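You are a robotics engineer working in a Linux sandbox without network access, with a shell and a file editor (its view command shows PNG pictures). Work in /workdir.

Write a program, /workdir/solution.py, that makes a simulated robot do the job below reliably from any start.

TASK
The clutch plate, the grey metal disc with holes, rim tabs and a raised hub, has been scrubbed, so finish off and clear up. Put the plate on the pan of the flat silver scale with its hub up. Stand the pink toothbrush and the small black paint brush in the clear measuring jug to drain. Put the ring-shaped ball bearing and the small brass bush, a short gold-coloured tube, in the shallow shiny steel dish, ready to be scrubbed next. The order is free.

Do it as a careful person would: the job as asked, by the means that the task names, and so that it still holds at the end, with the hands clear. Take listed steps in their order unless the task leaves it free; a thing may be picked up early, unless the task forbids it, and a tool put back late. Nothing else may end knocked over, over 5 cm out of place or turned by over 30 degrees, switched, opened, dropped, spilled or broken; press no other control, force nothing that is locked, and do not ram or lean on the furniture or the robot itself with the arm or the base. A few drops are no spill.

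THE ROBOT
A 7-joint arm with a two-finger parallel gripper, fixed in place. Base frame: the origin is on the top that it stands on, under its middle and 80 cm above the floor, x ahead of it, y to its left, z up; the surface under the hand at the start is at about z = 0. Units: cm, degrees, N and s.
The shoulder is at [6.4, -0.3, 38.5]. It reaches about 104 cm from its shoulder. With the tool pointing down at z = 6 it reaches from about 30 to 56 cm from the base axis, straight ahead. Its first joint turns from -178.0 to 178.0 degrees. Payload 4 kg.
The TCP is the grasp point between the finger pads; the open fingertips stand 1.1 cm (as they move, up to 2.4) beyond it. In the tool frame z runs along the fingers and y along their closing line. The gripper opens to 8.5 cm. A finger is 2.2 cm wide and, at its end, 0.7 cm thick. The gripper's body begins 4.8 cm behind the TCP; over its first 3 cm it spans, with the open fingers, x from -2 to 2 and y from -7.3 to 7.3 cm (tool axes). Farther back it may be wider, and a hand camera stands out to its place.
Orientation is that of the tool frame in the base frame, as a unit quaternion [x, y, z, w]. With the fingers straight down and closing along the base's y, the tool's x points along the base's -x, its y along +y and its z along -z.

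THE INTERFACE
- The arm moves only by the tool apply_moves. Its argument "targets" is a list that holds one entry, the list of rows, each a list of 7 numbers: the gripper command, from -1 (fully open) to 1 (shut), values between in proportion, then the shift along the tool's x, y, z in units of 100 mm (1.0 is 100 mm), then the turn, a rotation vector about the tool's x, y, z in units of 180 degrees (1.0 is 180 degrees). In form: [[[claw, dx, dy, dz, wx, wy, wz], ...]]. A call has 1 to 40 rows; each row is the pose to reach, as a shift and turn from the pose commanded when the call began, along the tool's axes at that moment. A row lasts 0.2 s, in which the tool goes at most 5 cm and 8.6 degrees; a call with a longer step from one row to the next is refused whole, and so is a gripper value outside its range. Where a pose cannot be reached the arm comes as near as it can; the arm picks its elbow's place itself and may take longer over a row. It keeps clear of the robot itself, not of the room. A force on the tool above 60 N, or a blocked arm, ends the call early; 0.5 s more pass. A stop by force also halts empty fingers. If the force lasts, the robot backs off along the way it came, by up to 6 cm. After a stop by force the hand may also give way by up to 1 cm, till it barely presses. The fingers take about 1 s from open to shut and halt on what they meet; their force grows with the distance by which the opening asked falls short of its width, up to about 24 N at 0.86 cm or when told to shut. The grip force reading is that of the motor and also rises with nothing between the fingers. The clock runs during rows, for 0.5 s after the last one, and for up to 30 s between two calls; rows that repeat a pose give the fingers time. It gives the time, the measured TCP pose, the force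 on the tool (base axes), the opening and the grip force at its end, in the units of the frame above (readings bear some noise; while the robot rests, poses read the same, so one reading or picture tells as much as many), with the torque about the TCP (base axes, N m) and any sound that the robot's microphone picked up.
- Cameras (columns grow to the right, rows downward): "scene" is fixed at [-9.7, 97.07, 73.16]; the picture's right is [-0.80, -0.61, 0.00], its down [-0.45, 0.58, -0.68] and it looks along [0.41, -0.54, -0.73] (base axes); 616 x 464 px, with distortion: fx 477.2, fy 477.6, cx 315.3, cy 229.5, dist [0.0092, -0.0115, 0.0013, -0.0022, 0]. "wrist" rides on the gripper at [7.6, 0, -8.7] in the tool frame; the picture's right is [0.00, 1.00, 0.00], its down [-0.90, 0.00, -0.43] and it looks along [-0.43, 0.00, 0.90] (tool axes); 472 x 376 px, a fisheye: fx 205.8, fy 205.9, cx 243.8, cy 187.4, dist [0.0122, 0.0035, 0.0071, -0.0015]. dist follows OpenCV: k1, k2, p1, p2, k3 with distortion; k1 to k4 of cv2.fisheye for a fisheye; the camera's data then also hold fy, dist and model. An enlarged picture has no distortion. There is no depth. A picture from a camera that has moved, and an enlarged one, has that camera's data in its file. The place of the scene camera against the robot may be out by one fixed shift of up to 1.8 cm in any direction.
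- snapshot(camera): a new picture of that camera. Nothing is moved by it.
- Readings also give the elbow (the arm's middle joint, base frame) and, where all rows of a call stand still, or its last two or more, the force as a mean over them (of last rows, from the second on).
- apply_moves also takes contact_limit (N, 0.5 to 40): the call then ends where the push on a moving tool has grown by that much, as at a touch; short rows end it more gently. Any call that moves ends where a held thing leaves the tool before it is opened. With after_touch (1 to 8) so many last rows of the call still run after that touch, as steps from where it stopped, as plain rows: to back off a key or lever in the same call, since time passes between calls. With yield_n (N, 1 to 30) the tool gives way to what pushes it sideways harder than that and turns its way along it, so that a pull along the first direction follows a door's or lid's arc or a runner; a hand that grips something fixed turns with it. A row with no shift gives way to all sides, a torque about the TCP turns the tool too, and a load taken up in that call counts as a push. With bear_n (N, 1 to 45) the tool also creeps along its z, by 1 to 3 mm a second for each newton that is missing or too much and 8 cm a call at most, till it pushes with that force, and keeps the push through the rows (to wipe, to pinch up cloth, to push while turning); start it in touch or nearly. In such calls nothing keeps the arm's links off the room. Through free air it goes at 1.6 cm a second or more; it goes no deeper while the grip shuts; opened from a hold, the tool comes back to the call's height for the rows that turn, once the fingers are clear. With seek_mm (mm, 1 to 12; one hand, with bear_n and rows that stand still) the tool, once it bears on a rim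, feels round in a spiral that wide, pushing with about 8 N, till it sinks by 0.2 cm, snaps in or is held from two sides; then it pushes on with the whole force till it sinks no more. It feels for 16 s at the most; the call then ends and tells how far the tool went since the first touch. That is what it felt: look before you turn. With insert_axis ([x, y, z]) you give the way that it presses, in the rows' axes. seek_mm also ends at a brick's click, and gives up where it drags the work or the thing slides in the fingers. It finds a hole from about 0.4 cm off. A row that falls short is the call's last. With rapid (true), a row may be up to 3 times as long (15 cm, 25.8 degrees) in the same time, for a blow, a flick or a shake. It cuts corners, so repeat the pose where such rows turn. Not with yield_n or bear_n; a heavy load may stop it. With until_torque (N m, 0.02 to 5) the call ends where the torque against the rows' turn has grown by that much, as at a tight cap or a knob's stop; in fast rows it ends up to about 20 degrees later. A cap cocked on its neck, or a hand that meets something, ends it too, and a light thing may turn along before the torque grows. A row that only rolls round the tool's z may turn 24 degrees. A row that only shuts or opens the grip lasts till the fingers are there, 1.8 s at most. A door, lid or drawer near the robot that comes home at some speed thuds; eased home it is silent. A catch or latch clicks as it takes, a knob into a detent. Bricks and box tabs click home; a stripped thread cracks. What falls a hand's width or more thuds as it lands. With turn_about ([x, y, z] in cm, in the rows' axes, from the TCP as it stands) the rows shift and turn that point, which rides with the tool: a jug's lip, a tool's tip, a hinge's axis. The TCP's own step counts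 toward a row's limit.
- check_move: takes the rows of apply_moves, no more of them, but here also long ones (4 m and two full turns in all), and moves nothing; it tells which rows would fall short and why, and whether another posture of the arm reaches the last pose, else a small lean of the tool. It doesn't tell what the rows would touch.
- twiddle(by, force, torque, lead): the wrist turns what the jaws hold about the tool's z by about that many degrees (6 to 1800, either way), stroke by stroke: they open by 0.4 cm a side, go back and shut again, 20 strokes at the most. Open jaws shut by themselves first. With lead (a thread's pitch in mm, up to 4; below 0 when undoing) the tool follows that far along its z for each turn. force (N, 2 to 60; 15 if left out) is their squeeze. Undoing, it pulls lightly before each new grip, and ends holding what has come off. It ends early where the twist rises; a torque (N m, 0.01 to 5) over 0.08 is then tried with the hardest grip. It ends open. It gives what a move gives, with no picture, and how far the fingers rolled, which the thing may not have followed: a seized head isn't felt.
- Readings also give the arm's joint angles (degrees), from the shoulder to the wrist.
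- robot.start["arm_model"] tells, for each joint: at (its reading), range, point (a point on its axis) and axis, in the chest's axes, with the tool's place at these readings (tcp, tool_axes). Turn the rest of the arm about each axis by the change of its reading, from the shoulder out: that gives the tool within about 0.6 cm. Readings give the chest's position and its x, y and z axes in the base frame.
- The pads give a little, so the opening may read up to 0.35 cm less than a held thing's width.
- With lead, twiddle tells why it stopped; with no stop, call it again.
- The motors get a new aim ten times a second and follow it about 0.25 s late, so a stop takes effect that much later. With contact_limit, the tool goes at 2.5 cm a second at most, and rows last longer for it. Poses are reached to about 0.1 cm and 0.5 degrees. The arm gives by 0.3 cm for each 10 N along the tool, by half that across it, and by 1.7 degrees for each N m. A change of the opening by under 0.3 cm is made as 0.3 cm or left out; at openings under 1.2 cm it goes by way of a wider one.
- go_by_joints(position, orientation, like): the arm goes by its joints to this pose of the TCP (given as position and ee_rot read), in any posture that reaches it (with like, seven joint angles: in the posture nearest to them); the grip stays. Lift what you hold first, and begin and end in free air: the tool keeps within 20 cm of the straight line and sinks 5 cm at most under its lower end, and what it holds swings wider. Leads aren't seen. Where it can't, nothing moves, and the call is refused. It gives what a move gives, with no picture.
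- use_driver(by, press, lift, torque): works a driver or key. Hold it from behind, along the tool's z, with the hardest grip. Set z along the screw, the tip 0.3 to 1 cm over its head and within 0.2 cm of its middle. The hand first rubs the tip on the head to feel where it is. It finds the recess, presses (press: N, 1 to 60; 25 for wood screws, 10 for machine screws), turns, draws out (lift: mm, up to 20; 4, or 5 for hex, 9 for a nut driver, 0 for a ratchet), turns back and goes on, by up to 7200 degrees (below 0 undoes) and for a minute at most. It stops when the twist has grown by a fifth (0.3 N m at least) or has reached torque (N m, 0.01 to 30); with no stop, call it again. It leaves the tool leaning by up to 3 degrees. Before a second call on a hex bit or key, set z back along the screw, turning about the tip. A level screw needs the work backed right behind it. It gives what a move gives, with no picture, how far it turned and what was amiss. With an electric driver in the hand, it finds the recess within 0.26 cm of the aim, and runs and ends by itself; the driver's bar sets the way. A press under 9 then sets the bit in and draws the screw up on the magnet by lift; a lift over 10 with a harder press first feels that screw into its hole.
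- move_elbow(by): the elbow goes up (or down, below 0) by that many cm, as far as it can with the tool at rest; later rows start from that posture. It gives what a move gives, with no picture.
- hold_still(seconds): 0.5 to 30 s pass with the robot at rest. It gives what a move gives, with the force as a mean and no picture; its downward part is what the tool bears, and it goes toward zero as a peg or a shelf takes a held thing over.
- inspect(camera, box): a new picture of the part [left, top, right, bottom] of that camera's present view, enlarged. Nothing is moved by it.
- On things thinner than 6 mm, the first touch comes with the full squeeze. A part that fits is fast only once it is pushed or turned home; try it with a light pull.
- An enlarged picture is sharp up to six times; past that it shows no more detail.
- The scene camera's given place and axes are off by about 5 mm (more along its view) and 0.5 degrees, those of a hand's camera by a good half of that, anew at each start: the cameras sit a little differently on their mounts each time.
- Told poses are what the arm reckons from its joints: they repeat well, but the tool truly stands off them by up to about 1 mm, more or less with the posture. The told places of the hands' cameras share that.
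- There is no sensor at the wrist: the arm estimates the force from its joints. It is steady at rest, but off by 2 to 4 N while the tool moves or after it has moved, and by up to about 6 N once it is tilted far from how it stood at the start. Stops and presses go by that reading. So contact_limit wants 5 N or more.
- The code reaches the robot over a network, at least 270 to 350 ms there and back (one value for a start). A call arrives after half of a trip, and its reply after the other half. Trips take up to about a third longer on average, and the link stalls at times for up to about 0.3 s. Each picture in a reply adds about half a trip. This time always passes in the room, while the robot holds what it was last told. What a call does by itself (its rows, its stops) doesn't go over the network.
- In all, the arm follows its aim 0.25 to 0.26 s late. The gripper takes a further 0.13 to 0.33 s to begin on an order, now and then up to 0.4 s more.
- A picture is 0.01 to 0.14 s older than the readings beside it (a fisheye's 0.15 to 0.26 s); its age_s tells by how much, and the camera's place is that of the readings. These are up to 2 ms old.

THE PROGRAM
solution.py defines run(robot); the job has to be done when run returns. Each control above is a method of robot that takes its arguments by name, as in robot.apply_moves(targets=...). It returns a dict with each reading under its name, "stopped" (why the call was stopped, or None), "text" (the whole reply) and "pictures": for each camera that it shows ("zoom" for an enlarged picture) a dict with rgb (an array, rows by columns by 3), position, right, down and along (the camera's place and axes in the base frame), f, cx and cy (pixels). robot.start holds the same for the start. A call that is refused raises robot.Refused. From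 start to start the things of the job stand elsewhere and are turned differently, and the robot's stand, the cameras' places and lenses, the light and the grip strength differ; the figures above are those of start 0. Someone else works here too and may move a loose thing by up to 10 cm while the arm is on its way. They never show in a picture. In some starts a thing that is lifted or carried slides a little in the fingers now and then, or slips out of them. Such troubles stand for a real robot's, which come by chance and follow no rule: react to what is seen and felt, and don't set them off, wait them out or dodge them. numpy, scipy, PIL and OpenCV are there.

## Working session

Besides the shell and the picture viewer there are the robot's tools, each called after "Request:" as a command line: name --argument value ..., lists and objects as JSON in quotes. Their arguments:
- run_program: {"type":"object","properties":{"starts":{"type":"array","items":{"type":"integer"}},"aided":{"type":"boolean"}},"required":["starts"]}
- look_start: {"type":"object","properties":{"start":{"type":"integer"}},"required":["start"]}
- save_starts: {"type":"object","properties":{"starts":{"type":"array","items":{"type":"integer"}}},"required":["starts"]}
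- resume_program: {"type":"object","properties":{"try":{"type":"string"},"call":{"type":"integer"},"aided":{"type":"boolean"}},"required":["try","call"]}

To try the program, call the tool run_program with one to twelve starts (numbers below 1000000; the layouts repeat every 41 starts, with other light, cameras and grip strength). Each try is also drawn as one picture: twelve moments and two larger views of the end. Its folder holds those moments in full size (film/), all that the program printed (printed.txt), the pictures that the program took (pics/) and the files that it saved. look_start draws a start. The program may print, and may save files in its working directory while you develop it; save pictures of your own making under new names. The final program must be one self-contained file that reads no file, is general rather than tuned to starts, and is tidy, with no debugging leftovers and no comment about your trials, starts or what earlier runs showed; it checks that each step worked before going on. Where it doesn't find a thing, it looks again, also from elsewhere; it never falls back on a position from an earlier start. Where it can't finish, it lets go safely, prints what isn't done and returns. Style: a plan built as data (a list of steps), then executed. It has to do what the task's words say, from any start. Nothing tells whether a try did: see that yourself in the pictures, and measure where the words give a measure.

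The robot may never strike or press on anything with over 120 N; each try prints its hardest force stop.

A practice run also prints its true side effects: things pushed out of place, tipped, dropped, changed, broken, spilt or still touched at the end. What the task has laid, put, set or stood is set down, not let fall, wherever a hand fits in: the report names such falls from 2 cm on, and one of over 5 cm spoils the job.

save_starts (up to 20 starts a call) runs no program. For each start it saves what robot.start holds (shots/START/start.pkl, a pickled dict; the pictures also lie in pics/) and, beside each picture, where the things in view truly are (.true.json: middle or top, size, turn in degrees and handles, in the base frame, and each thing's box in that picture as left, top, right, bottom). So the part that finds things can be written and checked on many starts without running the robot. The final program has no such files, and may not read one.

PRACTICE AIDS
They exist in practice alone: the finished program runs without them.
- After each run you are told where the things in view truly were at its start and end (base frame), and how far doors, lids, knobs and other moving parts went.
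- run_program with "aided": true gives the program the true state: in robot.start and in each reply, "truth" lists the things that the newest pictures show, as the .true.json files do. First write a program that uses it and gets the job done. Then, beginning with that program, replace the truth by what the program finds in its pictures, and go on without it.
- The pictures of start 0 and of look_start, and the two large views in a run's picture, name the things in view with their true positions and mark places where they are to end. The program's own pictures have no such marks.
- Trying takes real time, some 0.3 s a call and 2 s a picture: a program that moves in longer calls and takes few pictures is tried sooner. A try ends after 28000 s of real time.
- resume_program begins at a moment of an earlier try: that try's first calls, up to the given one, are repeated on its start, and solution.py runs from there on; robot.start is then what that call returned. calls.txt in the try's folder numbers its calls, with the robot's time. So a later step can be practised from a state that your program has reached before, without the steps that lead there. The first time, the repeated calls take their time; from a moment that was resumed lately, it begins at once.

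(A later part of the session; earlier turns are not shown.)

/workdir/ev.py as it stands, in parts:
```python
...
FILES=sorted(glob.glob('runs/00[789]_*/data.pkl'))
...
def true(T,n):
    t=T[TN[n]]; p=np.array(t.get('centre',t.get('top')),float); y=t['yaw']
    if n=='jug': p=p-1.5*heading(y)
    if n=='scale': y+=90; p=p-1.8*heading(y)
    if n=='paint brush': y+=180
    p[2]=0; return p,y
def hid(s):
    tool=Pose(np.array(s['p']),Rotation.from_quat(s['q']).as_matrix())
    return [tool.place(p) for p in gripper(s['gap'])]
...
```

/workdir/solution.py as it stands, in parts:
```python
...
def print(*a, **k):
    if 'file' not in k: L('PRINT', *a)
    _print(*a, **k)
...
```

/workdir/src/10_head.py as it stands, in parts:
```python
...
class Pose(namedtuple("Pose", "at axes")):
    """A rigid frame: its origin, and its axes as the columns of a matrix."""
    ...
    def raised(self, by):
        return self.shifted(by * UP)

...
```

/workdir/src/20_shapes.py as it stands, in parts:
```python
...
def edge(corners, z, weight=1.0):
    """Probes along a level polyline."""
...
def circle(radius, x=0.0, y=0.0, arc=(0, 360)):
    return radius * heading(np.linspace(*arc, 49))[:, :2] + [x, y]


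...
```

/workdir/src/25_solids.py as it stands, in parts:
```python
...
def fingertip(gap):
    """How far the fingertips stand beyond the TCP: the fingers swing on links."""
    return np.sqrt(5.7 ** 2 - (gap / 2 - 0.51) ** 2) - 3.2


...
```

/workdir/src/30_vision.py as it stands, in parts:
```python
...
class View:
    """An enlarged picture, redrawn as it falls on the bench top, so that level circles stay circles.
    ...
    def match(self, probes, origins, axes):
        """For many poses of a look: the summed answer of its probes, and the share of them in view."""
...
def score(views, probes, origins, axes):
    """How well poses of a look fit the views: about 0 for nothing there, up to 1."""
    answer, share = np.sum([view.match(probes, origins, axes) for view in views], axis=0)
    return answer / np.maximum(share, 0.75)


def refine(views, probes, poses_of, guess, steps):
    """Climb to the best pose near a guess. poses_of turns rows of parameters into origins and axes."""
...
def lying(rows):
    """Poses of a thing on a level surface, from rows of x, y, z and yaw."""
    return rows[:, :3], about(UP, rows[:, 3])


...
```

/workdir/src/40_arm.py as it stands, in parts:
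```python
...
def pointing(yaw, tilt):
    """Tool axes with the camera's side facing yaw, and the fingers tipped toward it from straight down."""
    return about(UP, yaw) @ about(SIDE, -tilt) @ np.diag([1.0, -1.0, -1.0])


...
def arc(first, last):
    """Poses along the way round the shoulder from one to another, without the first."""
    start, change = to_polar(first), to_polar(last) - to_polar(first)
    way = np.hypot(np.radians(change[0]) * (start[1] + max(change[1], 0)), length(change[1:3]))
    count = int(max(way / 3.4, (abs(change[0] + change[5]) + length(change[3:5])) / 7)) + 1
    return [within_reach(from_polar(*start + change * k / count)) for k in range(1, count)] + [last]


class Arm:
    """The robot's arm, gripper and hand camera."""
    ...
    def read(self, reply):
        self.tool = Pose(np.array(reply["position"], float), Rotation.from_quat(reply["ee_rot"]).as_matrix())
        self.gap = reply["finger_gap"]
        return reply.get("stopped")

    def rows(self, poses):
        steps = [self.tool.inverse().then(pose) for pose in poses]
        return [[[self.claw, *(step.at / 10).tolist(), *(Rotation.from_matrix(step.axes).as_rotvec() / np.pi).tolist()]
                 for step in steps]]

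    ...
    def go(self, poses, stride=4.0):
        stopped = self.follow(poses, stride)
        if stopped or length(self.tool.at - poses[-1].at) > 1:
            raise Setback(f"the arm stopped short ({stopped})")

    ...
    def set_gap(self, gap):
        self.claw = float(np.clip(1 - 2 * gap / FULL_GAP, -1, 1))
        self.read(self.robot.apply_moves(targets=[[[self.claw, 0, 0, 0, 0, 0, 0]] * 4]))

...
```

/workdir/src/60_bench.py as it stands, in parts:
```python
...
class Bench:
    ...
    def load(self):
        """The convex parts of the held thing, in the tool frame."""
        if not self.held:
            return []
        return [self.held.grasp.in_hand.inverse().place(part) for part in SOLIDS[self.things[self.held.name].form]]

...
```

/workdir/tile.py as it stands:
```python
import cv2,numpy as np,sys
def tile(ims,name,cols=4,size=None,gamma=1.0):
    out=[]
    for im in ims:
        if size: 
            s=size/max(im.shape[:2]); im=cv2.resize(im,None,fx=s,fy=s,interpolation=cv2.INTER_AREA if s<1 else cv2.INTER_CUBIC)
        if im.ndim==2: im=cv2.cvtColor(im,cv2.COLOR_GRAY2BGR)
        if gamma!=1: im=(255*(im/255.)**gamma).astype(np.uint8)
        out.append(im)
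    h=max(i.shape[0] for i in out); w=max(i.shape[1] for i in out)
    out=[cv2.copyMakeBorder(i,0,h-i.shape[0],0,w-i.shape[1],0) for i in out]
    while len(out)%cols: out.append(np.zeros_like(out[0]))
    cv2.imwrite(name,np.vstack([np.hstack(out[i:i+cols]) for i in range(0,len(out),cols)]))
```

```bash
cd /workdir && cut -c1-210 runs/010_start0/log.txt | sed -n '25,175p'
```

```text
[ 63    59s cpu  69] route to [40.0, 28.0, 37.0, 0.0, -0.0, 0.0] (10, 'top', 41)
[ 64    94s cpu  69]   move 12 rows  -> [27.58, 18.39, 37.26] gap 8.51 F [-0.9, -0.7, 1.9] j [28.0, -0.0, -12.0, 113.0, 0.0, 67.0, 1.0]
[ 66    94s cpu  74] match 1 r 12 jug 0.70 at [24.4, 15.8, 0.0] yaw 100 | err [-0.41, 0.11] yaw 1 z 7.3 tilt 0
[ 67    94s cpu  84] route to [35.0, 43.0, 30.0, 0.0, -10.0, 0.0] (7, 'top', 37)
[ 68   113s cpu  84]   move 9 rows  -> [41.44, 24.98, 30.19] gap 8.51 F [-0.7, -0.5, 1.3] j [30.0, 17.0, -6.0, 108.0, 2.0, 45.0, -2.0]
[ 72   113s cpu  87] match 2 r 12 toothbrush 0.97 at [43.8, 27.0, 0.0] yaw 125 | err [-0.31, 0.05] yaw -0 z 0.7 tilt 3
[ 73   113s cpu 100] route to [41.0, 71.0, 30.0, 0.0, -14.0, 0.0] (11, 'top', 30)
[ 74   134s cpu 100]   move 13 rows  -> [59.0, 46.71, 29.69] gap 8.51 F [-0.1, -1.3, 2.1] j [39.0, 50.0, -6.0, 51.0, 5.0, 65.0, -2.0]
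[ 78   134s cpu 103] match 3 r 12 paint brush 0.74 at [63.0, 50.3, 0.0] yaw 73 | err [-0.28, 0.16] yaw -0 z 0.7 tilt 0
[ 78   134s cpu 103] survey (['dish', 'bush', 'bearing', 'scale', 'plate', 'jug', 'toothbrush', 'paint brush'],) clutter 11787
[ 78   134s cpu 103]     dish 0.78 at [16.2, 68.3, 0.0] yaw 0 | err [-0.43, 0.03] yaw 81 z 2.1 tilt 0
[ 78   134s cpu 103]     bush 0.90 at [32.1, 50.4, 0.0] yaw 0 | err [-0.26, -0.04] yaw 110 z 1.1 tilt 0
[ 78   134s cpu 103]     bearing 0.83 at [21.3, 45.9, 0.0] yaw 0 | err [-0.26, -0.16] yaw -139 z 0.8 tilt 0
[ 78   134s cpu 103]     scale 0.90 at [42.7, 65.0, 0.0] yaw 0 | err [-0.28, -0.01] yaw 0 z 1.8 tilt None
[ 78   134s cpu 103]     plate 0.73 at [41.6, 48.1, 0.0] yaw 0 | err [-0.25, -0.02] yaw -5 z 1.7 tilt 0
[ 78   134s cpu 103]     jug 0.70 at [24.4, 15.8, 0.0] yaw 100 | err [-0.41, 0.11] yaw 1 z 7.3 tilt 0
[ 78   134s cpu 103]     toothbrush 0.97 at [43.8, 27.0, 0.0] yaw 125 | err [-0.31, 0.05] yaw -0 z 0.7 tilt 3
[ 78   134s cpu 103]     paint brush 0.74 at [63.0, 50.3, 0.0] yaw 73 | err [-0.28, 0.16] yaw -0 z 0.7 tilt 0
[ 78   134s cpu 105] CHOICE bush final cost 0.24 tilt 18 at [-0.4, -0.1, 2.9] width 1.6
[ 79   134s cpu 105] route to [63.0, 56.0, 13.0, -13.0, -12.0, -48.0] (13, 'top', 30)
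[ 80   146s cpu 105]   move 15 rows  -> [31.7, 50.18, 12.97] gap 8.51 F [1.4, 0.3, 1.8] j [80.0, 48.0, 15.0, 95.0, 8.0, 28.0, -62.0]
[ 81   146s cpu 105] match 4 r 1.5 bush 0.98 at [32.1, 50.5, 0.0] yaw 0 | err [-0.26, 0.11] yaw 110 z 1.1 tilt 0
[ 82   149s cpu 105]   move 4 rows  -> [31.71, 50.16, 12.96] gap 4.0 F [1.7, 0.4, 2.1] j [80.0, 48.0, 15.0, 95.0, 8.0, 29.0, -62.0]
[ 83   151s cpu 105]   move 4 rows  -> [31.67, 50.37, 7.89] gap 4.0 F [1.3, 0.2, 1.0] j [80.0, 54.0, 15.0, 95.0, 7.0, 23.0, -63.0]
[ 84   153s cpu 105]   move 8 rows cl -> [31.72, 50.39, 4.91] gap 4.0 F [0.9, -0.8, 0.8] j [80.0, 57.0, 16.0, 94.0, 6.0, 20.0, -64.0]
[ 85   156s cpu 105]   move 10 rows cl -> [31.73, 50.41, 2.96] gap 4.0 F [-0.3, -1.3, 0.3] j [80.0, 60.0, 16.0, 94.0, 6.0, 18.0, -64.0]
[ 86   158s cpu 105]   move 4 rows  -> [31.73, 50.42, 2.97] gap 1.61 F [-0.7, -1.7, 1.6] j [81.0, 60.0, 16.0, 94.0, 6.0, 18.0, -65.0]
[ 87   160s cpu 105]   move 6 rows  -> [31.62, 50.36, 7.94] gap 0.0 F [-1.2, -1.4, 1.6] j [81.0, 54.0, 16.0, 95.0, 6.0, 23.0, -63.0] STOP stopped in row 5: the held thing left the tool; the commanded pose is no
[ 87   160s cpu 105] PRINT Setback: the arm stopped short (stopped in row 5: the held thing left the tool; the commanded pose is now the measured one).
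[ 89   164s cpu 105]   move 4 rows  -> [31.62, 50.37, 7.94] gap 1.29 F [-1.2, -1.7, 1.6] j [81.0, 54.0, 16.0, 95.0, 6.0, 23.0, -63.0]
[ 90   166s cpu 105]   move 7 rows  -> [31.63, 50.41, 15.94] gap 1.29 F [0.6, 0.9, -0.8] j [81.0, 45.0, 16.0, 94.0, 7.0, 32.0, -61.0]
[ 91   169s cpu 105]   move 4 rows  -> [31.63, 50.39, 15.91] gap 8.51 F [0.6, 0.9, -0.8] j [81.0, 45.0, 16.0, 94.0, 7.0, 32.0, -61.0]
[ 92   169s cpu 105] route to [82.0, 66.0, 30.0, 0.0, -10.0, 0.0] (14, 'top', 30)
[ 93   174s cpu 105]   move 16 rows  -> [15.76, 65.17, 30.23] gap 8.51 F [1.4, -1.8, 1.3] j [76.0, 46.0, -13.0, 57.0, 10.0, 68.0, -6.0]
[ 94   174s cpu 105] match 5 r 12 dish 0.80 at [16.2, 67.8, 0.0] yaw 0 | err [-0.36, -0.47] yaw 81 z 2.1 tilt 0
[ 95   174s cpu 106] match 6 r 1 lying bush 0.26 at [10.3, 64.4, 0.0] yaw -61 | err [-22.01, 13.75] yaw 47 z 1.1 tilt 0
[ 95   174s cpu 106] match 7 r 6 lying bush 0.26 at [10.3, 64.4, 0.0] yaw -61 | err [-22.01, 13.75] yaw 47 z 1.1 tilt 0
[ 96   174s cpu 106] route to [63.0, 54.0, 30.0, 0.0, -10.0, 0.0] (10, 'top', 30)
[ 97   179s cpu 106]   move 12 rows  -> [30.61, 47.72, 30.14] gap 8.51 F [1.6, 0.2, 0.6] j [56.0, 30.0, -10.0, 88.0, 6.0, 53.0, -5.0]
[ 98   179s cpu 106] match 8 r 12 bush 0.98 at [32.0, 50.5, 0.0] yaw 0 | err [-0.33, -0.1] yaw 108 z 1.1 tilt 0
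[ 98   179s cpu 109] CHOICE bush final cost 0.20 tilt 18 at [-0.4, -0.1, 2.9] width 1.6
[ 99   179s cpu 109] route to [63.0, 56.0, 13.0, -13.0, -12.0, -48.0] (11, 'top', 30)
[100   186s cpu 109]   move 13 rows  -> [31.5, 50.39, 12.97] gap 8.51 F [0.5, 0.2, 0.0] j [81.0, 48.0, 16.0, 95.0, 6.0, 28.0, -61.0]
[101   186s cpu 109] match 9 r 1.5 bush 0.98 at [32.0, 50.7, 0.0] yaw 0 | err [-0.28, 0.08] yaw 108 z 1.1 tilt 0
[102   190s cpu 109]   move 4 rows  -> [31.51, 50.39, 12.97] gap 4.05 F [0.5, 0.1, -0.1] j [81.0, 48.0, 16.0, 95.0, 6.0, 28.0, -61.0]
[103   191s cpu 109]   move 4 rows  -> [31.58, 50.58, 7.84] gap 4.05 F [0.4, 0.2, 0.8] j [81.0, 54.0, 16.0, 94.0, 6.0, 24.0, -62.0]
[104   194s cpu 109]   move 8 rows cl -> [31.53, 50.56, 5.01] gap 4.05 F [0.0, -2.0, -0.1] j [81.0, 57.0, 16.0, 94.0, 5.0, 20.0, -63.0]
[105   197s cpu 109]   move 11 rows cl -> [31.59, 50.61, 2.9] gap 4.05 F [-1.8, 0.2, 0.1] j [81.0, 60.0, 16.0, 94.0, 5.0, 18.0, -63.0]
[106   199s cpu 109]   move 4 rows  -> [31.59, 50.61, 2.91] gap 1.56 F [-1.9, 0.1, 0.2] j [81.0, 60.0, 16.0, 94.0, 5.0, 18.0, -63.0]
[106   199s cpu 109]    TRUTH moved brass bush [32.2, 50.7, 1.1] -> [32.2, 50.7, 6.1] yaw -107.0 -107.0 tilt 1
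[107   201s cpu 109]   move 6 rows  -> [31.61, 50.55, 7.89] gap 1.56 F [-1.3, -1.3, -1.7] j [81.0, 54.0, 16.0, 94.0, 5.0, 24.0, -62.0]
[108   201s cpu 109] route to [81.0, 71.0, 10.0, -2.0, -18.0, -6.0] (13, 'top', 10)
[108   201s cpu 109]    TRUTH moved brass bush [32.2, 50.7, 6.1] -> [16.9, 71.0, 2.5] yaw -107.0 -46.0 tilt 0
[109   205s cpu 109]   move 15 rows  -> [16.55, 70.49, 10.32] gap 0.0 F [-0.3, -1.4, 0.3] j [78.0, 62.0, -10.0, 66.0, 18.0, 36.0, -19.0] STOP stopped in row 15: the held thing left the tool; the commanded pose 
[109   205s cpu 109] PRINT Setback: the arm stopped short (stopped in row 15: the held thing left the tool; the commanded pose is now the measured one).
[111   210s cpu 109]   move 4 rows  -> [16.55, 70.48, 10.32] gap 1.29 F [-0.4, -1.1, 0.6] j [78.0, 62.0, -10.0, 66.0, 18.0, 36.0, -19.0]
[112   212s cpu 109]   move 7 rows  -> [16.57, 70.52, 18.28] gap 1.29 F [2.2, 0.2, 1.0] j [77.0, 55.0, -11.0, 64.0, 17.0, 45.0, -18.0]
[113   215s cpu 109]   move 4 rows  -> [16.58, 70.51, 18.25] gap 8.51 F [2.2, 0.2, 1.0] j [77.0, 55.0, -11.0, 64.0, 17.0, 45.0, -18.0]
[114   215s cpu 109] route to [81.0, 65.0, 30.0, 0.0, -10.0, 0.0] (6, 'top', 30)
[115   218s cpu 109]   move 8 rows  -> [15.74, 64.79, 30.23] gap 8.51 F [0.1, -0.6, 0.0] j [74.0, 46.0, -17.0, 58.0, 14.0, 67.0, -8.0]
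[116   218s cpu 109] match 10 r 12 dish 0.81 at [16.3, 67.8, 0.0] yaw 0 | err [-0.33, -0.52] yaw 81 z 2.1 tilt 0
[117   218s cpu 110] match 11 r 6 bush 0.96 at [16.6, 70.8, 0.3] yaw 0 | err [-0.26, -0.2] yaw 46 z 2.5 tilt 0
[117   218s cpu 110] PRINT Done: put the brass bush in the steel dish
[117   218s cpu 113] CHOICE bearing final cost 0.00 tilt 10 at [-0.0, -0.2, 2.5] width 5.2
[118   218s cpu 113] route to [72.0, 48.0, 13.0, 1.0, -10.0, 3.0] (11, 'top', 30)
[119   226s cpu 113]   move 13 rows  -> [21.4, 45.7, 12.62] gap 8.51 F [1.4, -0.5, 0.7] j [64.0, 41.0, -10.0, 109.0, 18.0, 21.0, -12.0]
[120   226s cpu 113] match 12 r 1.5 bearing 0.90 at [21.3, 45.9, 0.0] yaw 0 | err [-0.26, -0.19] yaw -139 z 0.8 tilt 0
[121   229s cpu 113]   move 4 rows  -> [21.4, 45.7, 12.61] gap 7.64 F [1.5, -0.6, 0.6] j [64.0, 41.0, -10.0, 109.0, 18.0, 21.0, -12.0]
[122   231s cpu 113]   move 4 rows  -> [21.33, 45.77, 7.51] gap 7.64 F [-1.3, -1.6, 2.4] j [66.0, 48.0, -7.0, 110.0, 19.0, 13.0, -14.0]
[123   234s cpu 113]   move 8 rows cl -> [21.28, 45.77, 4.51] gap 7.64 F [0.7, -0.7, 1.0] j [68.0, 52.0, -5.0, 110.0, 19.0, 9.0, -14.0]
[124   236s cpu 113]   move 10 rows cl -> [21.3, 45.69, 2.52] gap 7.64 F [-0.3, 0.3, 2.0] j [68.0, 54.0, -4.0, 110.0, 20.0, 6.0, -14.0]
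[125   239s cpu 113]   move 4 rows  -> [21.34, 45.69, 2.54] gap 5.15 F [-0.3, 0.5, 1.9] j [68.0, 54.0, -4.0, 110.0, 20.0, 6.0, -14.0]
[125   239s cpu 113]    TRUTH moved ball bearing [21.4, 46.1, 0.8] -> [21.3, 46.2, 5.7] yaw 139.0 139.0 tilt 0
[126   241s cpu 113]   move 6 rows  -> [21.24, 45.81, 7.49] gap 5.15 F [1.5, -0.3, -1.6] j [66.0, 48.0, -7.0, 110.0, 19.0, 14.0, -14.0]
[127   241s cpu 114] route to [80.0, 67.0, 10.0, -8.0, 6.0, -125.0] (22, 'top', 10)
[127   241s cpu 114]    TRUTH moved ball bearing [21.3, 46.2, 5.7] -> [20.4, 56.2, 6.9] yaw 139.0 80.0 tilt 6
[128   245s cpu 114]   move 13 rows  -> [20.11, 56.14, 8.8] gap 5.15 F [0.5, 0.5, -1.5] j [83.0, 56.0, 9.0, 80.0, -5.0, 42.0, -59.0]
[128   245s cpu 114]    TRUTH moved ball bearing [20.4, 56.2, 6.9] -> [18.0, 66.1, 7.6] yaw 80.0 22.0 tilt 0
[129   249s cpu 114]   move 13 rows  -> [17.63, 66.53, 9.99] gap 5.15 F [1.2, 2.3, -0.2] j [89.0, 75.0, 26.0, 32.0, -17.0, 80.0, -122.0]
[133   249s cpu 115] match 13 r 1.5 dish 0.43 at [16.8, 68.4, 0.0] yaw 0 | err [0.17, 0.08] yaw 81 z 2.1 tilt 0
[134   249s cpu 115] route to [81.0, 57.0, 30.0, 0.0, -11.0, 0.0] (23, 'top', 30)
[134   249s cpu 115]    TRUTH moved ball bearing [18.0, 66.1, 7.6] -> [17.0, 67.8, 2.2] yaw 22.0 -92.0 tilt 180
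[134   249s cpu 115]    TRUTH moved brass bush [16.9, 71.0, 2.5] -> [16.9, 71.8, 2.2] yaw -46.0 -1.0 tilt 90
[135   255s cpu 115]   move 14 rows  -> [16.0, 61.11, 20.26] gap 3.08 F [1.5, 0.2, -0.8] j [88.0, 50.0, 11.0, 67.0, -5.0, 61.0, -59.0] STOP stopped in row 12: the held thing left the tool; the commanded pose is
[135   255s cpu 115] PRINT Setback: the arm stopped short (stopped in row 12: the held thing left the tool; the commanded pose is now the measured one).
[137   259s cpu 115]   move 4 rows  -> [16.0, 61.11, 20.26] gap 1.29 F [1.7, -0.3, -0.7] j [88.0, 51.0, 11.0, 66.0, -5.0, 61.0, -59.0]
[138   261s cpu 115]   move 7 rows  -> [15.99, 61.07, 28.26] gap 1.29 F [0.8, 2.0, 0.3] j [88.0, 46.0, 11.0, 60.0, -4.0, 72.0, -59.0]
[139   264s cpu 115]   move 4 rows  -> [15.99, 61.06, 28.22] gap 8.51 F [0.8, 1.9, 0.5] j [88.0, 46.0, 11.0, 60.0, -4.0, 72.0, -59.0]
[140   264s cpu 115] route to [81.0, 65.0, 30.0, 0.0, -10.0, 0.0] (13, 'top', 30)
[141   268s cpu 115]   move 15 rows  -> [15.88, 64.73, 30.23] gap 8.51 F [0.5, 1.2, 0.9] j [79.0, 45.0, -6.0, 59.0, 4.0, 66.0, -2.0]
[142   268s cpu 115] match 14 r 12 dish 0.84 at [16.3, 67.9, 0.0] yaw 0 | err [-0.41, -0.52] yaw 83 z 2.1 tilt 0
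[143   268s cpu 115] match 15 r 6 bearing 0.94 at [16.7, 67.5, 0.3] yaw 0 | err [-0.26, -0.3] yaw 92 z 2.2 tilt 180
[143   268s cpu 115] PRINT Done: put the ball bearing in the steel dish
[143   268s cpu 115] CHOICE plate final cost 0.07 tilt 18 at [-0.2, -0.4, 3.8] width 3.1
[144   268s cpu 115] route to [53.0, 59.0, 14.0, 2.0, -18.0, 7.0] (13, 'top', 30)
[145   274s cpu 115]   move 15 rows  -> [41.31, 47.72, 13.74] gap 8.51 F [-0.8, -0.1, 1.7] j [49.0, 46.0, -5.0, 95.0, 1.0, 21.0, 7.0]
[146   274s cpu 115] match 16 r 1.5 plate 0.78 at [41.5, 47.9, 0.0] yaw 0 | err [-0.27, -0.17] yaw -5 z 1.7 tilt 0
[147   277s cpu 115]   move 4 rows  -> [41.3, 47.72, 13.73] gap 5.52 F [-0.8, 0.0, 1.7] j [49.0, 46.0, -5.0, 95.0, 1.0, 21.0, 7.0]
[148   279s cpu 115]   move 4 rows  -> [41.27, 47.52, 8.72] gap 5.52 F [1.7, -1.5, -0.5] j [50.0, 52.0, -4.0, 96.0, 2.0, 14.0, 7.0]
[149   281s cpu 115]   move 8 rows cl -> [41.35, 47.54, 5.74] gap 5.52 F [0.5, -0.9, 1.1] j [50.0, 55.0, -3.0, 96.0, 2.0, 11.0, 6.0]
[150   284s cpu 115]   move 10 rows cl -> [41.3, 47.57, 3.76] gap 5.52 F [-0.7, -0.7, 1.6] j [49.0, 58.0, -4.0, 96.0, 2.0, 9.0, 7.0]
[151   286s cpu 115]   move 4 rows  -> [41.31, 47.59, 3.79] gap 3.08 F [-1.8, 0.0, 1.9] j [50.0, 58.0, -4.0, 96.0, 2.0, 9.0, 7.0]
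[151   286s cpu 115]    TRUTH moved clutch plate [41.6, 48.2, 1.7] -> [41.6, 48.1, 6.6] yaw 6.0 6.0 tilt 0
[152   288s cpu 115]   move 6 rows  -> [41.25, 47.5, 8.66] gap 3.08 F [0.0, -0.8, -2.9] j [49.0, 52.0, -4.0, 96.0, 2.0, 14.0, 7.0]
[153   288s cpu 115] route to [59.0, 75.0, 10.0, 0.0, -18.0, 1.0] (8, 'top', 10)
[153   288s cpu 115]    TRUTH moved clutch plate [41.6, 48.1, 6.6] -> [44.8, 65.2, 7.2] yaw 6.0 6.0 tilt 0
[154   292s cpu 115]   move 10 rows  -> [44.45, 64.58, 9.55] gap 3.08 F [-1.2, -0.7, -3.0] j [59.0, 67.0, 1.0, 54.0, -1.0, 41.0, 1.0]
[158   292s cpu 116] match 17 r 1.5 scale 0.42 at [42.7, 64.8, 0.0] yaw 1 | err [-0.33, -0.16] yaw 1 z 1.8 tilt None
[159   292s cpu 116] route to [60.0, 63.0, 30.0, 0.0, -11.0, 0.0] (10, 'top', 30)
[159   292s cpu 116]    TRUTH moved clutch plate [44.8, 65.2, 7.2] -> [37.0, 55.1, 27.7] yaw 6.0 6.0 tilt 8
[160   298s cpu 116]   move 12 rows  -> [36.89, 54.71, 30.15] gap 3.08 F [1.4, -0.2, -3.4] j [60.0, 41.0, -0.0, 68.0, -0.0, 62.0, 0.0]
[164   298s cpu 119] match 18 r 12 scale 0.93 at [42.7, 64.9, 0.0] yaw 0 | err [-0.28, -0.09] yaw 0 z 1.8 tilt None
[165   298s cpu 119] route to [59.0, 75.0, 10.0, 0.0, -18.0, 1.0] (10, 'top', 30)
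[165   298s cpu 119]    TRUTH moved clutch plate [37.0, 55.1, 27.7] -> [44.7, 65.1, 7.2] yaw 6.0 6.0 tilt 0
[166   306s cpu 119]   move 12 rows  -> [44.34, 64.47, 9.54] gap 3.08 F [-0.3, -0.9, -1.2] j [59.0, 67.0, -0.0, 54.0, 0.0, 41.0, 1.0]
[170   306s cpu 119] match 19 r 1.5 scale 0.42 at [42.7, 64.8, 0.0] yaw -0 | err [-0.33, -0.16] yaw -0 z 1.8 tilt None
[171   310s cpu 119]   move 3 rows  -> [44.28, 64.55, 9.58] gap 3.08 F [-0.2, -0.8, -2.8] j [59.0, 66.0, -0.0, 55.0, 0.0, 40.0, 1.0]
[171   310s cpu 119]    TRUTH moved clutch plate [44.6, 65.2, 7.2] -> [44.6, 65.1, 5.1] yaw 6.0 6.0 tilt 0
[172   313s cpu 119]   move 7 rows cl -> [44.25, 64.51, 7.43] gap 3.08 F [-0.5, -1.9, -2.2] j [59.0, 68.0, -0.0, 55.0, 0.0, 39.0, 1.0]
[172   313s cpu 119]    TRUTH moved clutch plate [44.6, 65.1, 5.1] -> [44.7, 65.3, 3.5] yaw 6.0 6.0 tilt 0
[173   316s cpu 119]   move 10 rows cl -> [44.36, 64.67, 5.86] gap 3.08 F [0.1, -1.3, 2.3] j [59.0, 70.0, -0.0, 54.0, 0.0, 37.0, 1.0]
[174   318s cpu 119]   move 4 rows  -> [44.35, 64.66, 5.87] gap 4.44 F [-1.8, -1.0, -0.1] j [59.0, 70.0, -0.0, 54.0, 0.0, 37.0, 1.0]
[175   321s cpu 119]   move 7 rows  -> [44.3, 64.64, 13.51] gap 4.44 F [0.4, -1.3, 0.2] j [59.0, 64.0, -1.0, 54.0, 0.0, 45.0, 1.0]
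[176   323s cpu 119]   move 4 rows  -> [44.3, 64.64, 13.5] gap 8.49 F [0.3, -1.3, 0.2] j [59.0, 64.0, -1.0, 54.0, 0.0, 45.0, 1.0]
[177   323s cpu 119] route to [60.0, 70.0, 30.0, 0.0, -12.0, 0.0] (8, 'top', 30)
[178   326s cpu 119]   move 10 rows  -> [40.61, 61.14, 29.94] gap 8.49 F [0.9, -1.5, 1.8] j [60.0, 51.0, -1.0, 47.0, 1.0, 70.0, -0.0]
[182   326s cpu 122] match 20 r 12 scale 0.91 at [42.7, 64.9, 0.0] yaw 0 | err [-0.26, -0.14] yaw 0 z 1.8 tilt None
[183   326s cpu 122] match 21 r 2 plate 0.77 at [44.4, 65.2, 1.8] yaw 0 | err [-0.31, -0.13] yaw -6 z 3.5 tilt 0
[183   326s cpu 122] PRINT Done: put the clutch plate on the scale's pan, hub up
[183   326s cpu 122] CHOICE toothbrush final cost 0.50 tilt 30 at [8.1, 0.0, 2.9] width 1.5
[184   326s cpu 122] route to [45.0, 47.0, 13.0, -30.0, 5.0, -100.0] (24, 'top', 30)
[185   336s cpu 122]   move 14 rows  -> [41.48, 46.9, 21.38] gap 8.49 F [-0.1, 1.5, 1.6] j [71.0, 47.0, 20.0, 75.0, 1.0, 57.0, -55.0]
[186   340s cpu 122]   move 14 rows  -> [39.06, 33.53, 12.94] gap 8.49 F [0.3, 0.9, 2.1] j [86.0, 58.0, 42.0, 92.0, -9.0, 52.0, -106.0]
[188   340s cpu 123] match 22 r 1.5 toothbrush 0.97 at [44.0, 27.3, 0.0] yaw 125 | err [-0.06, 0.4] yaw -0 z 0.7 tilt 3
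[189   344s cpu 123]   move 4 rows  -> [39.06, 33.54, 12.94] gap 3.89 F [0.3, 0.8, 2.1] j [86.0, 58.0, 42.0, 92.0, -9.0, 52.0, -106.0]
[190   345s cpu 123]   move 4 rows  -> [39.4, 33.97, 7.81] gap 3.89 F [0.0, -0.7, 0.8] j [84.0, 64.0, 39.0, 90.0, -11.0, 48.0, -107.0]
[191   348s cpu 123]   move 8 rows cl -> [39.43, 33.86, 4.91] gap 3.89 F [0.7, 0.2, 0.0] j [84.0, 67.0, 38.0, 90.0, -12.0, 45.0, -108.0]
[192   351s cpu 123]   move 11 rows cl -> [39.41, 34.0, 2.91] gap 3.89 F [0.2, 0.4, -0.8] j [84.0, 69.0, 38.0, 89.0, -12.0, 44.0, -108.0]
[193   353s cpu 123]   move 4 rows  -> [39.41, 34.01, 2.92] gap 1.61 F [0.4, 0.4, -0.9] j [84.0, 69.0, 38.0, 89.0, -12.0, 44.0, -108.0]
[193   353s cpu 123]    TRUTH moved toothbrush [44.2, 27.0, 0.7] -> [44.2, 26.9, 5.7] yaw 125.0 125.0 tilt 4
[194   355s cpu 123]   move 6 rows  -> [39.45, 33.87, 7.86] gap 1.61 F [1.0, 0.9, -2.4] j [85.0, 64.0, 40.0, 90.0, -11.0, 47.0, -107.0]
[195   355s cpu 123] route to [40.0, 23.0, 36.0, -4.0, 45.0, 5.0] (27, 'top', 36)
[195   355s cpu 123]    TRUTH moved toothbrush [44.2, 26.9, 5.7] -> [38.3, 20.9, 21.8] yaw 125.0 154.0 tilt 45
[196   360s cpu 123]   move 16 rows  -> [32.65, 24.96, 27.09] gap 1.61 F [0.3, 0.7, 2.6] j [71.0, 37.0, 27.0, 92.0, 1.0, 79.0, -55.0]
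[196   360s cpu 123]    TRUTH moved toothbrush [38.3, 20.9, 21.8] -> [23.7, 15.0, 27.0] yaw 154.0 -136.0 tilt 75
[197   364s cpu 123]   move 15 rows  -> [23.64, 14.96, 35.79] gap 1.61 F [1.4, 1.4, 0.4] j [50.0, 27.0, 10.0, 98.0, -0.0, 100.0, 6.0]
[199   364s cpu 123] match 23 r 1.5 jug 0.60 at [24.4, 16.0, 0.0] yaw 102 | err [-0.41, 0.31] yaw 3 z 7.3 tilt 0
[201   364s cpu 124] in hand 24 (0.78, [-1.2, -0.06, 0.32, -27.75, 1.38])
[201   364s cpu 124]    TRUTH moved toothbrush [23.7, 15.0, 27.0] -> [25.2, 16.7, 29.4] yaw -136.0 -136.0 tilt 47
[202   369s cpu 124]   move 6 rows  -> [22.12, 13.87, 37.0] gap 1.61 F [-0.1, -0.5, 1.0] j [52.0, 3.0, 9.0, 114.0, 1.0, 81.0, 2.0]
[202   369s cpu 124]    TRUTH moved toothbrush [25.2, 16.7, 29.4] -> [25.3, 16.6, 21.6] yaw -136.0 -136.0 tilt 47
```

View /workdir/runs/010_start0/film.png

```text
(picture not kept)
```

```bash
cd /workdir && cut -c1-190 runs/010_start0/log.txt | sed -n '176,260p' | grep -v "move 4 rows"; cat > show.py <<'E'
import sys,glob,pickle
from tile import tile
d=glob.glob(f'runs/{sys.argv[1]}')[0]; ims=[]
for n in sys.argv[2].split(','):
    for f in glob.glob(f'{d}/k{int(n):03d}_*.pkl'):
        ims+=[p['rgb'][...,::-1] for p in pickle.load(open(f,'rb'))['pics']]
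tile(ims,'my/a.png',min(len(ims),int(sys.argv[3]) if len(sys.argv)>3 else 4),size=int(sys.argv[4]) if len(sys.argv)>4 else 380,gamma=.8)
E
python3 show.py 010_start0 4,13,15,17,24 4
```

```text
[203   373s cpu 124]   move 18 rows cl -> [22.15, 13.75, 29.27] gap 1.61 F [1.5, -0.4, 2.9] j [50.0, 9.0, 9.0, 123.0, 1.0, 65.0, 3.0]
[203   373s cpu 124]    TRUTH moved toothbrush [25.3, 16.6, 21.6] -> [26.8, 17.9, 16.5] yaw -136.0 -136.0 tilt 30
[204   378s cpu 124]   move 18 rows cl -> [22.2, 13.78, 21.46] gap 1.52 F [0.7, 0.7, 3.3] j [51.0, 20.0, 10.0, 130.0, -1.0, 48.0, 5.0]
[204   378s cpu 124]    TRUTH moved toothbrush [26.8, 17.9, 16.5] -> [27.1, 18.4, 14.6] yaw -136.0 -135.0 tilt 175
[205   379s cpu 124]   move 11 rows cl -> [22.18, 13.77, 20.94] gap 0.0 F [0.8, 0.7, 4.2] j [51.0, 21.0, 10.0, 130.0, -1.0, 47.0, 5.0] STOP stopped in row 3: the held thing left the tool; th
[205   379s cpu 124] PRINT Setback: the toothbrush met something on the way down.
[208   385s cpu 124]   move 7 rows  -> [22.15, 13.8, 28.96] gap 1.29 F [0.8, 2.0, 0.4] j [52.0, 10.0, 10.0, 123.0, 1.0, 64.0, 2.0]
[210   388s cpu 124] route to [41.0, 28.0, 37.0, 0.0, -0.0, 0.0] (6, 'top', 37)
[211   391s cpu 124]   move 8 rows  -> [27.46, 18.53, 37.36] gap 8.49 F [-0.7, -0.1, 2.3] j [51.0, -1.0, 10.0, 114.0, 0.0, 67.0, 0.0]
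[213   391s cpu 128] match 25 r 12 jug 0.65 at [24.4, 15.8, 0.0] yaw 100 | err [-0.38, 0.11] yaw 2 z 7.3 tilt 0
[214   391s cpu 129] standing 26 toothbrush 0.86 at [24.0, 15.8, 8.2] yaw -132 lean 31 | err [-3.05, -2.56] yaw 2 z 14.6 tilt 176
[214   391s cpu 129] PRINT Done: stand the toothbrush in the jug
[214   391s cpu 129] CHOICE paint brush STAGING cost 0.05 tilt 10 at [-3.1, 0.0, 2.6] width 4.0
[215   391s cpu 129] route to [40.0, 73.0, 13.0, 5.0, -8.0, 33.0] (18, 'top', 37)
[216   402s cpu 129]   move 20 rows  -> [62.11, 47.15, 12.61] gap 8.49 F [2.8, -0.7, 1.2] j [38.0, 69.0, 2.0, 41.0, -9.0, 63.0, 39.0]
[220   402s cpu 129] match 27 r 1.5 paint brush 0.54 at [63.0, 50.0, 0.0] yaw 73 | err [-0.28, -0.09] yaw -0 z 0.7 tilt 0
[223   412s cpu 129]   move 8 rows cl -> [62.14, 47.07, 4.68] gap 6.39 F [-1.5, 0.4, 3.0] j [38.0, 75.0, 1.0, 41.0, -8.0, 56.0, 39.0]
[224   415s cpu 129]   move 11 rows cl -> [62.07, 47.04, 2.64] gap 6.39 F [0.4, -1.1, 3.6] j [38.0, 77.0, 1.0, 41.0, -8.0, 54.0, 40.0]
[225   417s cpu 129]    TRUTH moved oil brush [63.0, 50.2, 0.7] -> [63.0, 50.3, 5.7] yaw -107.0 -108.0 tilt 0
[226   419s cpu 129]   move 6 rows  -> [62.03, 47.06, 7.69] gap 4.07 F [1.3, -1.3, 0.3] j [38.0, 72.0, 3.0, 42.0, -10.0, 57.0, 40.0]
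[227   419s cpu 129] route to [69.0, 55.0, 9.0, -6.0, 8.0, -144.0] (26, 'top', 9)
[227   419s cpu 129]    TRUTH moved oil brush [63.0, 50.3, 5.7] -> [46.3, 52.0, 5.7] yaw -108.0 179.0 tilt 10
[228   423s cpu 129]   move 15 rows  -> [43.41, 52.03, 8.14] gap 4.07 F [0.8, -0.9, -0.3] j [63.0, 65.0, 21.0, 60.0, -22.0, 58.0, -43.0]
[228   423s cpu 129]    TRUTH moved oil brush [46.3, 52.0, 5.7] -> [26.8, 48.0, 6.7] yaw 179.0 105.0 tilt 0
[229   427s cpu 129]   move 15 rows  -> [25.93, 51.22, 8.68] gap 4.07 F [-0.1, 0.6, 1.1] j [92.0, 64.0, 42.0, 74.0, -35.0, 63.0, -123.0]
[230   429s cpu 129]   move 3 rows  -> [25.91, 51.08, 8.7] gap 4.07 F [-1.3, 0.6, 0.2] j [92.0, 64.0, 41.0, 75.0, -35.0, 62.0, -122.0]
[230   429s cpu 129]    TRUTH moved oil brush [26.7, 47.9, 6.7] -> [26.8, 47.9, 2.6] yaw 105.0 105.0 tilt 0
[231   432s cpu 129]   move 11 rows cl -> [25.96, 51.12, 4.53] gap 4.07 F [0.3, -0.4, 0.8] j [91.0, 68.0, 41.0, 74.0, -38.0, 60.0, -122.0]
[231   432s cpu 129]    TRUTH moved oil brush [26.8, 47.9, 2.6] -> [26.7, 47.9, 0.7] yaw 105.0 105.0 tilt 0
[232   435s cpu 129]   move 10 rows cl -> [25.94, 51.13, 2.63] gap 4.07 F [0.2, -0.7, 4.3] j [91.0, 70.0, 40.0, 74.0, -38.0, 58.0, -122.0]
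[234   439s cpu 129]   move 7 rows  -> [25.94, 51.13, 10.59] gap 5.29 F [1.1, -0.7, 1.4] j [92.0, 63.0, 42.0, 74.0, -34.0, 65.0, -123.0]
[235   442s cpu 131] CHOICE paint brush STAGING cost 0.07 tilt 10 at [-2.5, 0.0, 2.6] width 4.0
[236   442s cpu 131]   CHECK would fall short: row 30, 31, 32 (row 30: joint 7 at its end (1 is at the shoulder); short by 0.0 cm and 100.0 degrees; another posture of the arm reaches the la
[237   442s cpu 131]   CHECK would fall short: row 31, 32, 33 (row 31: joint 7 at its end (1 is at the shoulder); short by 0.1 cm and 100.0 degrees; another posture of the arm reaches the la
[238   442s cpu 131]   CHECK would fall short: row 32, 33, 34, 35 (row 32: joint 7 at its end (1 is at the shoulder); short by 0.0 cm and 100.0 degrees; another posture of the arm reaches th
[239   442s cpu 131]   CHECK would fall short: row 33, 34, 35, 36, 37 (row 33: joint 6, 7 at its end (1 is at the shoulder); short by 0.0 cm and 101.0 degrees; another posture of the arm rea
[239   442s cpu 131] route to [68.0, 54.0, 13.0, 6.0, -8.0, 37.0] None
[239   442s cpu 131] CHOICE paint brush STAGING cost 0.09 tilt 10 at [6.7, 0.0, 2.8] width 2.3
[240   442s cpu 131]   CHECK would fall short: row 30, 31, 32 (row 30: joint 6, 7 at its end (1 is at the shoulder); short by 0.1 cm and 79.0 degrees; another posture of the arm reaches the 
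[241   442s cpu 131]   CHECK would fall short: row 31, 32, 33 (row 31: joint 7 at its end (1 is at the shoulder); short by 0.2 cm and 80.0 degrees; another posture of the arm reaches the las
[242   442s cpu 131]   CHECK would fall short: row 32, 33, 34, 35 (row 32: joint 6, 7 at its end (1 is at the shoulder); short by 0.0 cm and 79.0 degrees; another posture of the arm reaches 
[243   442s cpu 131]   CHECK would fall short: row 33, 34, 35, 36, 37 (row 33: joint 6, 7 at its end (1 is at the shoulder); short by 0.0 cm and 80.0 degrees; another posture of the arm reac
[243   442s cpu 131] route to [62.0, 47.0, 13.0, 7.0, -7.0, 43.0] None
[243   442s cpu 131] CHOICE paint brush STAGING cost 0.14 tilt 18 at [-2.2, 0.0, 2.7] width 4.0
[244   442s cpu 131]   CHECK would fall short: row 31, 32, 33 (row 31: joint 7 at its end (1 is at the shoulder); short by 0.1 cm and 95.0 degrees; another posture of the arm reaches the las
[245   442s cpu 131]   CHECK would fall short: row 32, 33, 34 (row 32: joint 7 at its end (1 is at the shoulder); short by 0.2 cm and 96.0 degrees; another posture of the arm reaches the las
[246   442s cpu 131]   CHECK would fall short: row 33, 34, 35, 36 (row 33: joint 6, 7 at its end (1 is at the shoulder); short by 0.1 cm and 97.0 degrees; another posture of the arm reaches 
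[247   442s cpu 131]   CHECK would fall short: row 34, 35, 36, 37, 38 (row 34: joint 6, 7 at its end (1 is at the shoulder); short by 0.0 cm and 98.0 degrees; another posture of the arm reac
[247   442s cpu 131] route to [68.0, 54.0, 13.0, 11.0, -14.0, 37.0] None
[247   442s cpu 131] PRINT Setback: there is no way to grasp the paint brush.
[250   454s cpu 131]   move 7 rows  -> [25.96, 51.16, 18.59] gap 8.51 F [-0.2, 0.1, 0.3] j [93.0, 56.0, 46.0, 72.0, -31.0, 73.0, -124.0]
[252   455s cpu 131] route to [41.0, 28.0, 37.0, 0.0, -0.0, 0.0] (20, 'top', 37)
[253   461s cpu 131]   move 22 rows  -> [27.69, 18.51, 37.46] gap 8.51 F [0.7, 1.1, -0.1] j [69.0, -1.0, 28.0, 114.0, 1.0, 68.0, -0.0]
[255   461s cpu 137] match 28 r 12 jug 0.65 at [24.5, 15.9, 0.0] yaw 100 | err [-0.33, 0.14] yaw 2 z 7.3 tilt 0
[256   461s cpu 138] standing 29 paint brush 0.55 at [22.6, 21.7, 9.2] yaw 111 lean 3 | err [-4.14, -26.17] yaw -174 z 0.7 tilt 0
[256   461s cpu 138] PRINT Done: stand the paint brush in the jug
```

View /workdir/my/a.png

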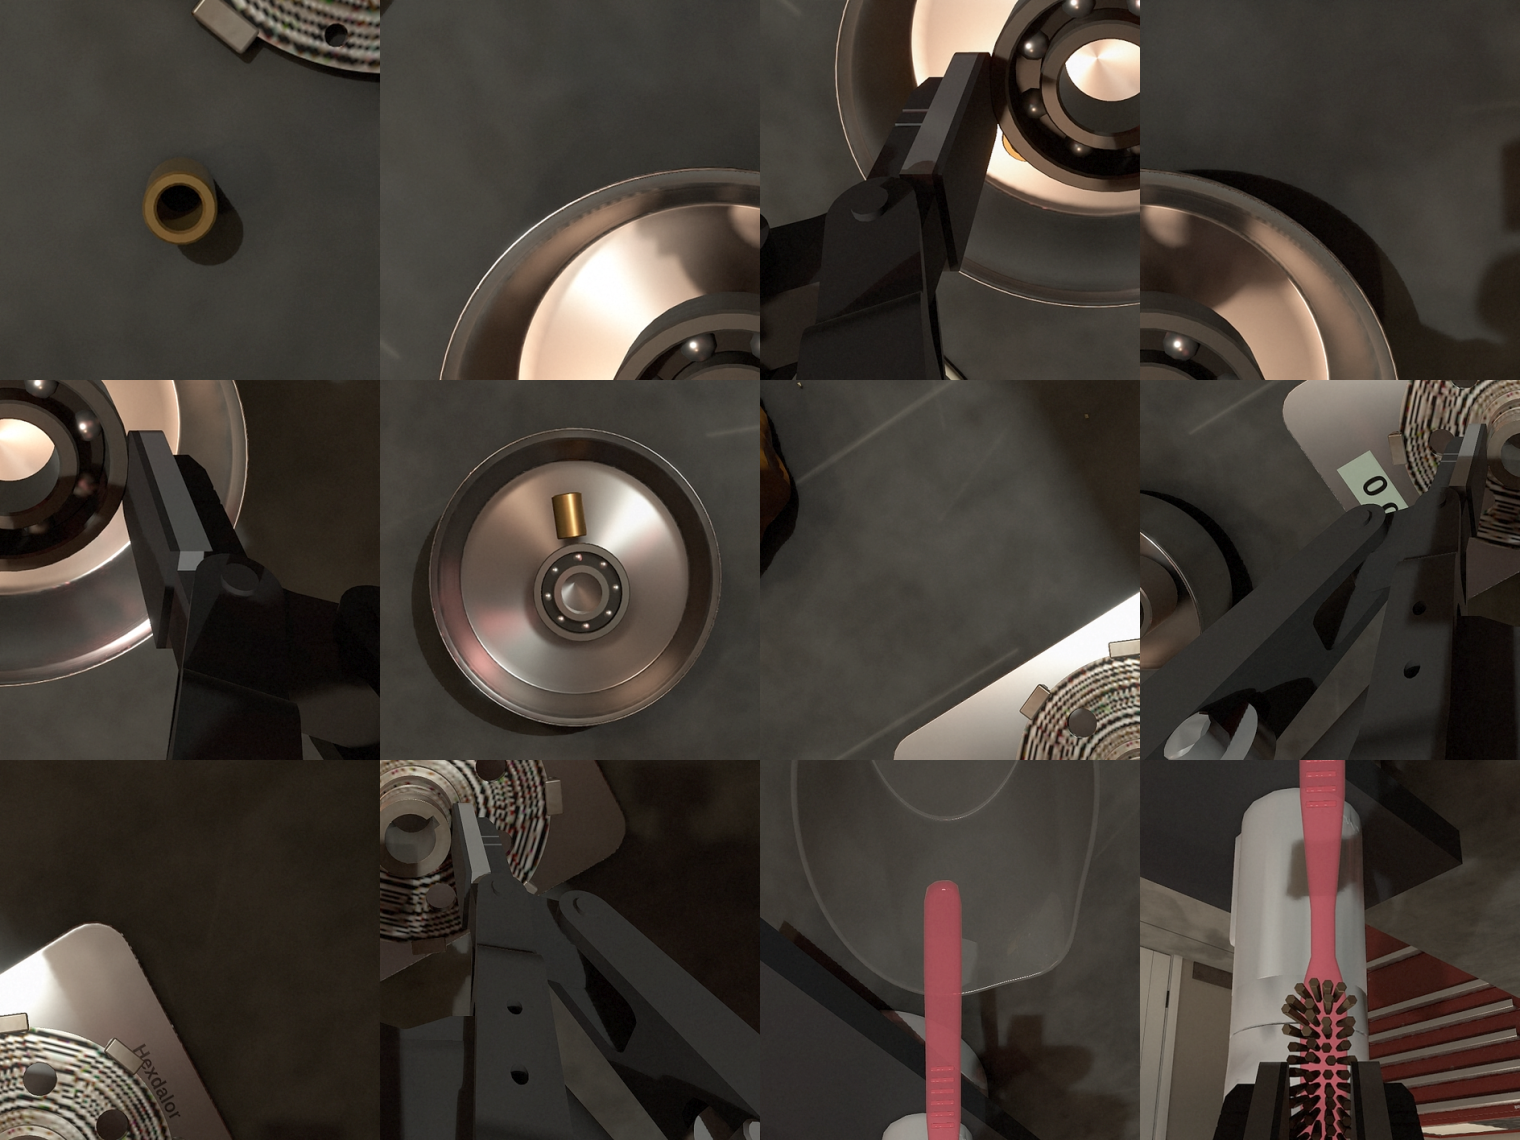

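```bash
cd /workdir && cat > t5.py <<'E'
from ev import *
from tile import tile
RS=np.arange(3.5,8.2,.05); ZS=np.arange(0,5.01,.1); tot=0
for f in FILES[:8]:
    D=pickle.load(open(f,'rb')); T=D['truth']; p,y=true(T,'dish')
    vs=[View(t,hid(s)) for s in D['survey'] for t in s['tiles']]
    rim=edge(circle(7.35),4.2)
    vs=[v for v in vs if v.match(rim,*lying(np.r_[p,0][None]))[1][0]>.1]
    sc,b=refine(vs,rim,lying,np.r_[p,0],[.2,.2,0,0])
    tot=tot+np.array([[score(vs,edge(circle(r),z),*lying(b[None]))[0] for r in RS] for z in ZS])
tot/=8
pk=np.argwhere(tot==ndimage.maximum_filter(tot,7))
for i,j in pk[np.argsort(-tot[tuple(pk.T)])[:8]]: print(round(ZS[i],2),round(RS[j],2),round(tot[i,j],2))
E
python3 t5.py
cp solution.py /tmp/keep.py
cat src/10_head.py src/20_shapes.py src/25_solids.py src/30_vision.py src/40_arm.py > solution.py
cat >> solution.py <<'E'
def run(robot):
    arm=Arm(robot); f=open('log.txt','w')
    for at in ([33,38,0],):
      for gap,tilt in ((0,0),(1.6,0),(2.3,0),(5.2,0),(7.6,0),(1.6,30),(5.2,30)):
        tool=Pose(np.array(at,float),pointing(50,tilt))
        z=fingertip(gap)*np.cos(np.radians(tilt))+1.12*np.sin(np.radians(tilt))
        arm.go(arc(arm.tool,tool.raised(z+1.2))); arm.set_gap(gap); out=[]
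        for d in (.4,.2,.1,0,-.1,-.2,-.3,-.45):
            r=robot.apply_moves(targets=arm.rows([tool.raised(z+d)]*4)); arm.read(r); out.append((d,round(arm.tool.at[2]-z,2),r['force'][2]))
        print(gap,tilt,arm.gap,out,file=f)
        arm.go([tool.raised(z+3)])
    arm.go([tool.raised(20)])
E
```

```text
4.2 7.45 0.82
1.4 6.3 0.82
```

Request:
run_program --starts '[0]' --aided true

```text
start 0: the program crashed; ended at 78 s after 44 calls; force stops 0; side effects: none; picture: runs/011_start0/film.png
truly, at the start (base frame, cm): clutch plate middle [41.8, 48.1, 1.7], turned 5.0 degrees; parts scale pan top [44.8, 65.0, 1.8], turned -90.0 degrees; toothbrush middle [44.1, 26.9, 0.7], turned 125.0 degrees; measuring jug middle [24.6, 17.2, 7.3], turned 99.0 degrees; oil brush middle [63.3, 50.1, 0.7], turned -107.0 degrees; ball bearing middle [21.6, 46.1, 0.8], turned 139.0 degrees; bolt dish middle [16.6, 68.3, 2.1], turned -81.0 degrees; brass bush middle [32.4, 50.4, 1.1], turned -110.0 degrees; parts scale tare button middle [34.4, 59.5, 1.9], slid to -0.0 (shut 0.0, open 0.2)
truly, at the end (base frame, cm): clutch plate middle [41.8, 48.1, 1.7], turned 5.0 degrees; parts scale pan top [44.8, 65.0, 1.8], turned -90.0 degrees; toothbrush middle [44.1, 26.9, 0.7], turned 125.0 degrees; measuring jug middle [24.6, 17.2, 7.3], turned 99.0 degrees; oil brush middle [63.3, 50.1, 0.7], turned -107.0 degrees; ball bearing middle [21.6, 46.1, 0.8], turned 139.0 degrees; bolt dish middle [16.6, 68.3, 2.1], turned -81.0 degrees; brass bush middle [32.4, 50.4, 1.1], turned -110.0 degrees; parts scale tare button middle [34.4, 59.5, 1.9], slid to -0.0 (shut 0.0, open 0.2); parts scale middle [43.0, 65.0, 0.9], turned -90.0 degrees; fan cowl middle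 [43.9, -5.0, 2.3], turned -60.0 degrees
truly, parts that move: parts scale tare button slides from 0 (shut) to 2 (open) mm: -0 at the start, -0 to -0 on the way, -0 at the end
Traceback (most recent call last):
  File "solution.py", line 521, in run
    arm.go([tool.raised(z+3)])
    ~~~~~~^^^^^^^^^^^^^^^^^^^^
  File "solution.py", line 476, in go
    raise Setback(f"the arm stopped short ({stopped})")
<run_path>.Setback: the arm stopped short (stopped in row 3: the held thing left the tool; the commanded pose is now the measured one)
```

```bash
cd /workdir && sed 's/np.float64//g' runs/011_start0/log.txt
```

```text
0 0 0.0 [(0.4, (0.44), 1.2), (0.2, (0.23), 1.8), (0.1, (0.1), 0.8), (0, (0.01), 0.8), (-0.1, (-0.07), 3.4), (-0.2, (-0.08), 5.5), (-0.3, (-0.08), 9.0), (-0.45, (-0.08), 16.8)]
1.6 0 1.63 [(0.4, (0.34), 1.8), (0.2, (0.25), 3.0), (0.1, (0.11), 0.9), (0, (-0.02), 0.6), (-0.1, (-0.04), 2.3), (-0.2, (-0.04), 4.2), (-0.3, (-0.05), 10.5), (-0.45, (-0.05), 19.3)]
2.3 0 2.37 [(0.4, (0.38), 1.3), (0.2, (0.2), 1.3), (0.1, (0.05), 0.8), (0, (0.05), 0.1), (-0.1, (-0.04), 3.5), (-0.2, (-0.04), 6.4), (-0.3, (-0.04), 13.1), (-0.45, (-0.05), 22.4)]
5.2 0 5.41 [(0.4, (0.39), 0.8), (0.2, (0.23), 0.4), (0.1, (0.09), 0.0), (0, (-0.03), 1.4), (-0.1, (-0.03), 2.6), (-0.2, (-0.04), 4.8), (-0.3, (-0.05), 11.1), (-0.45, (-0.07), 19.4)]
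```

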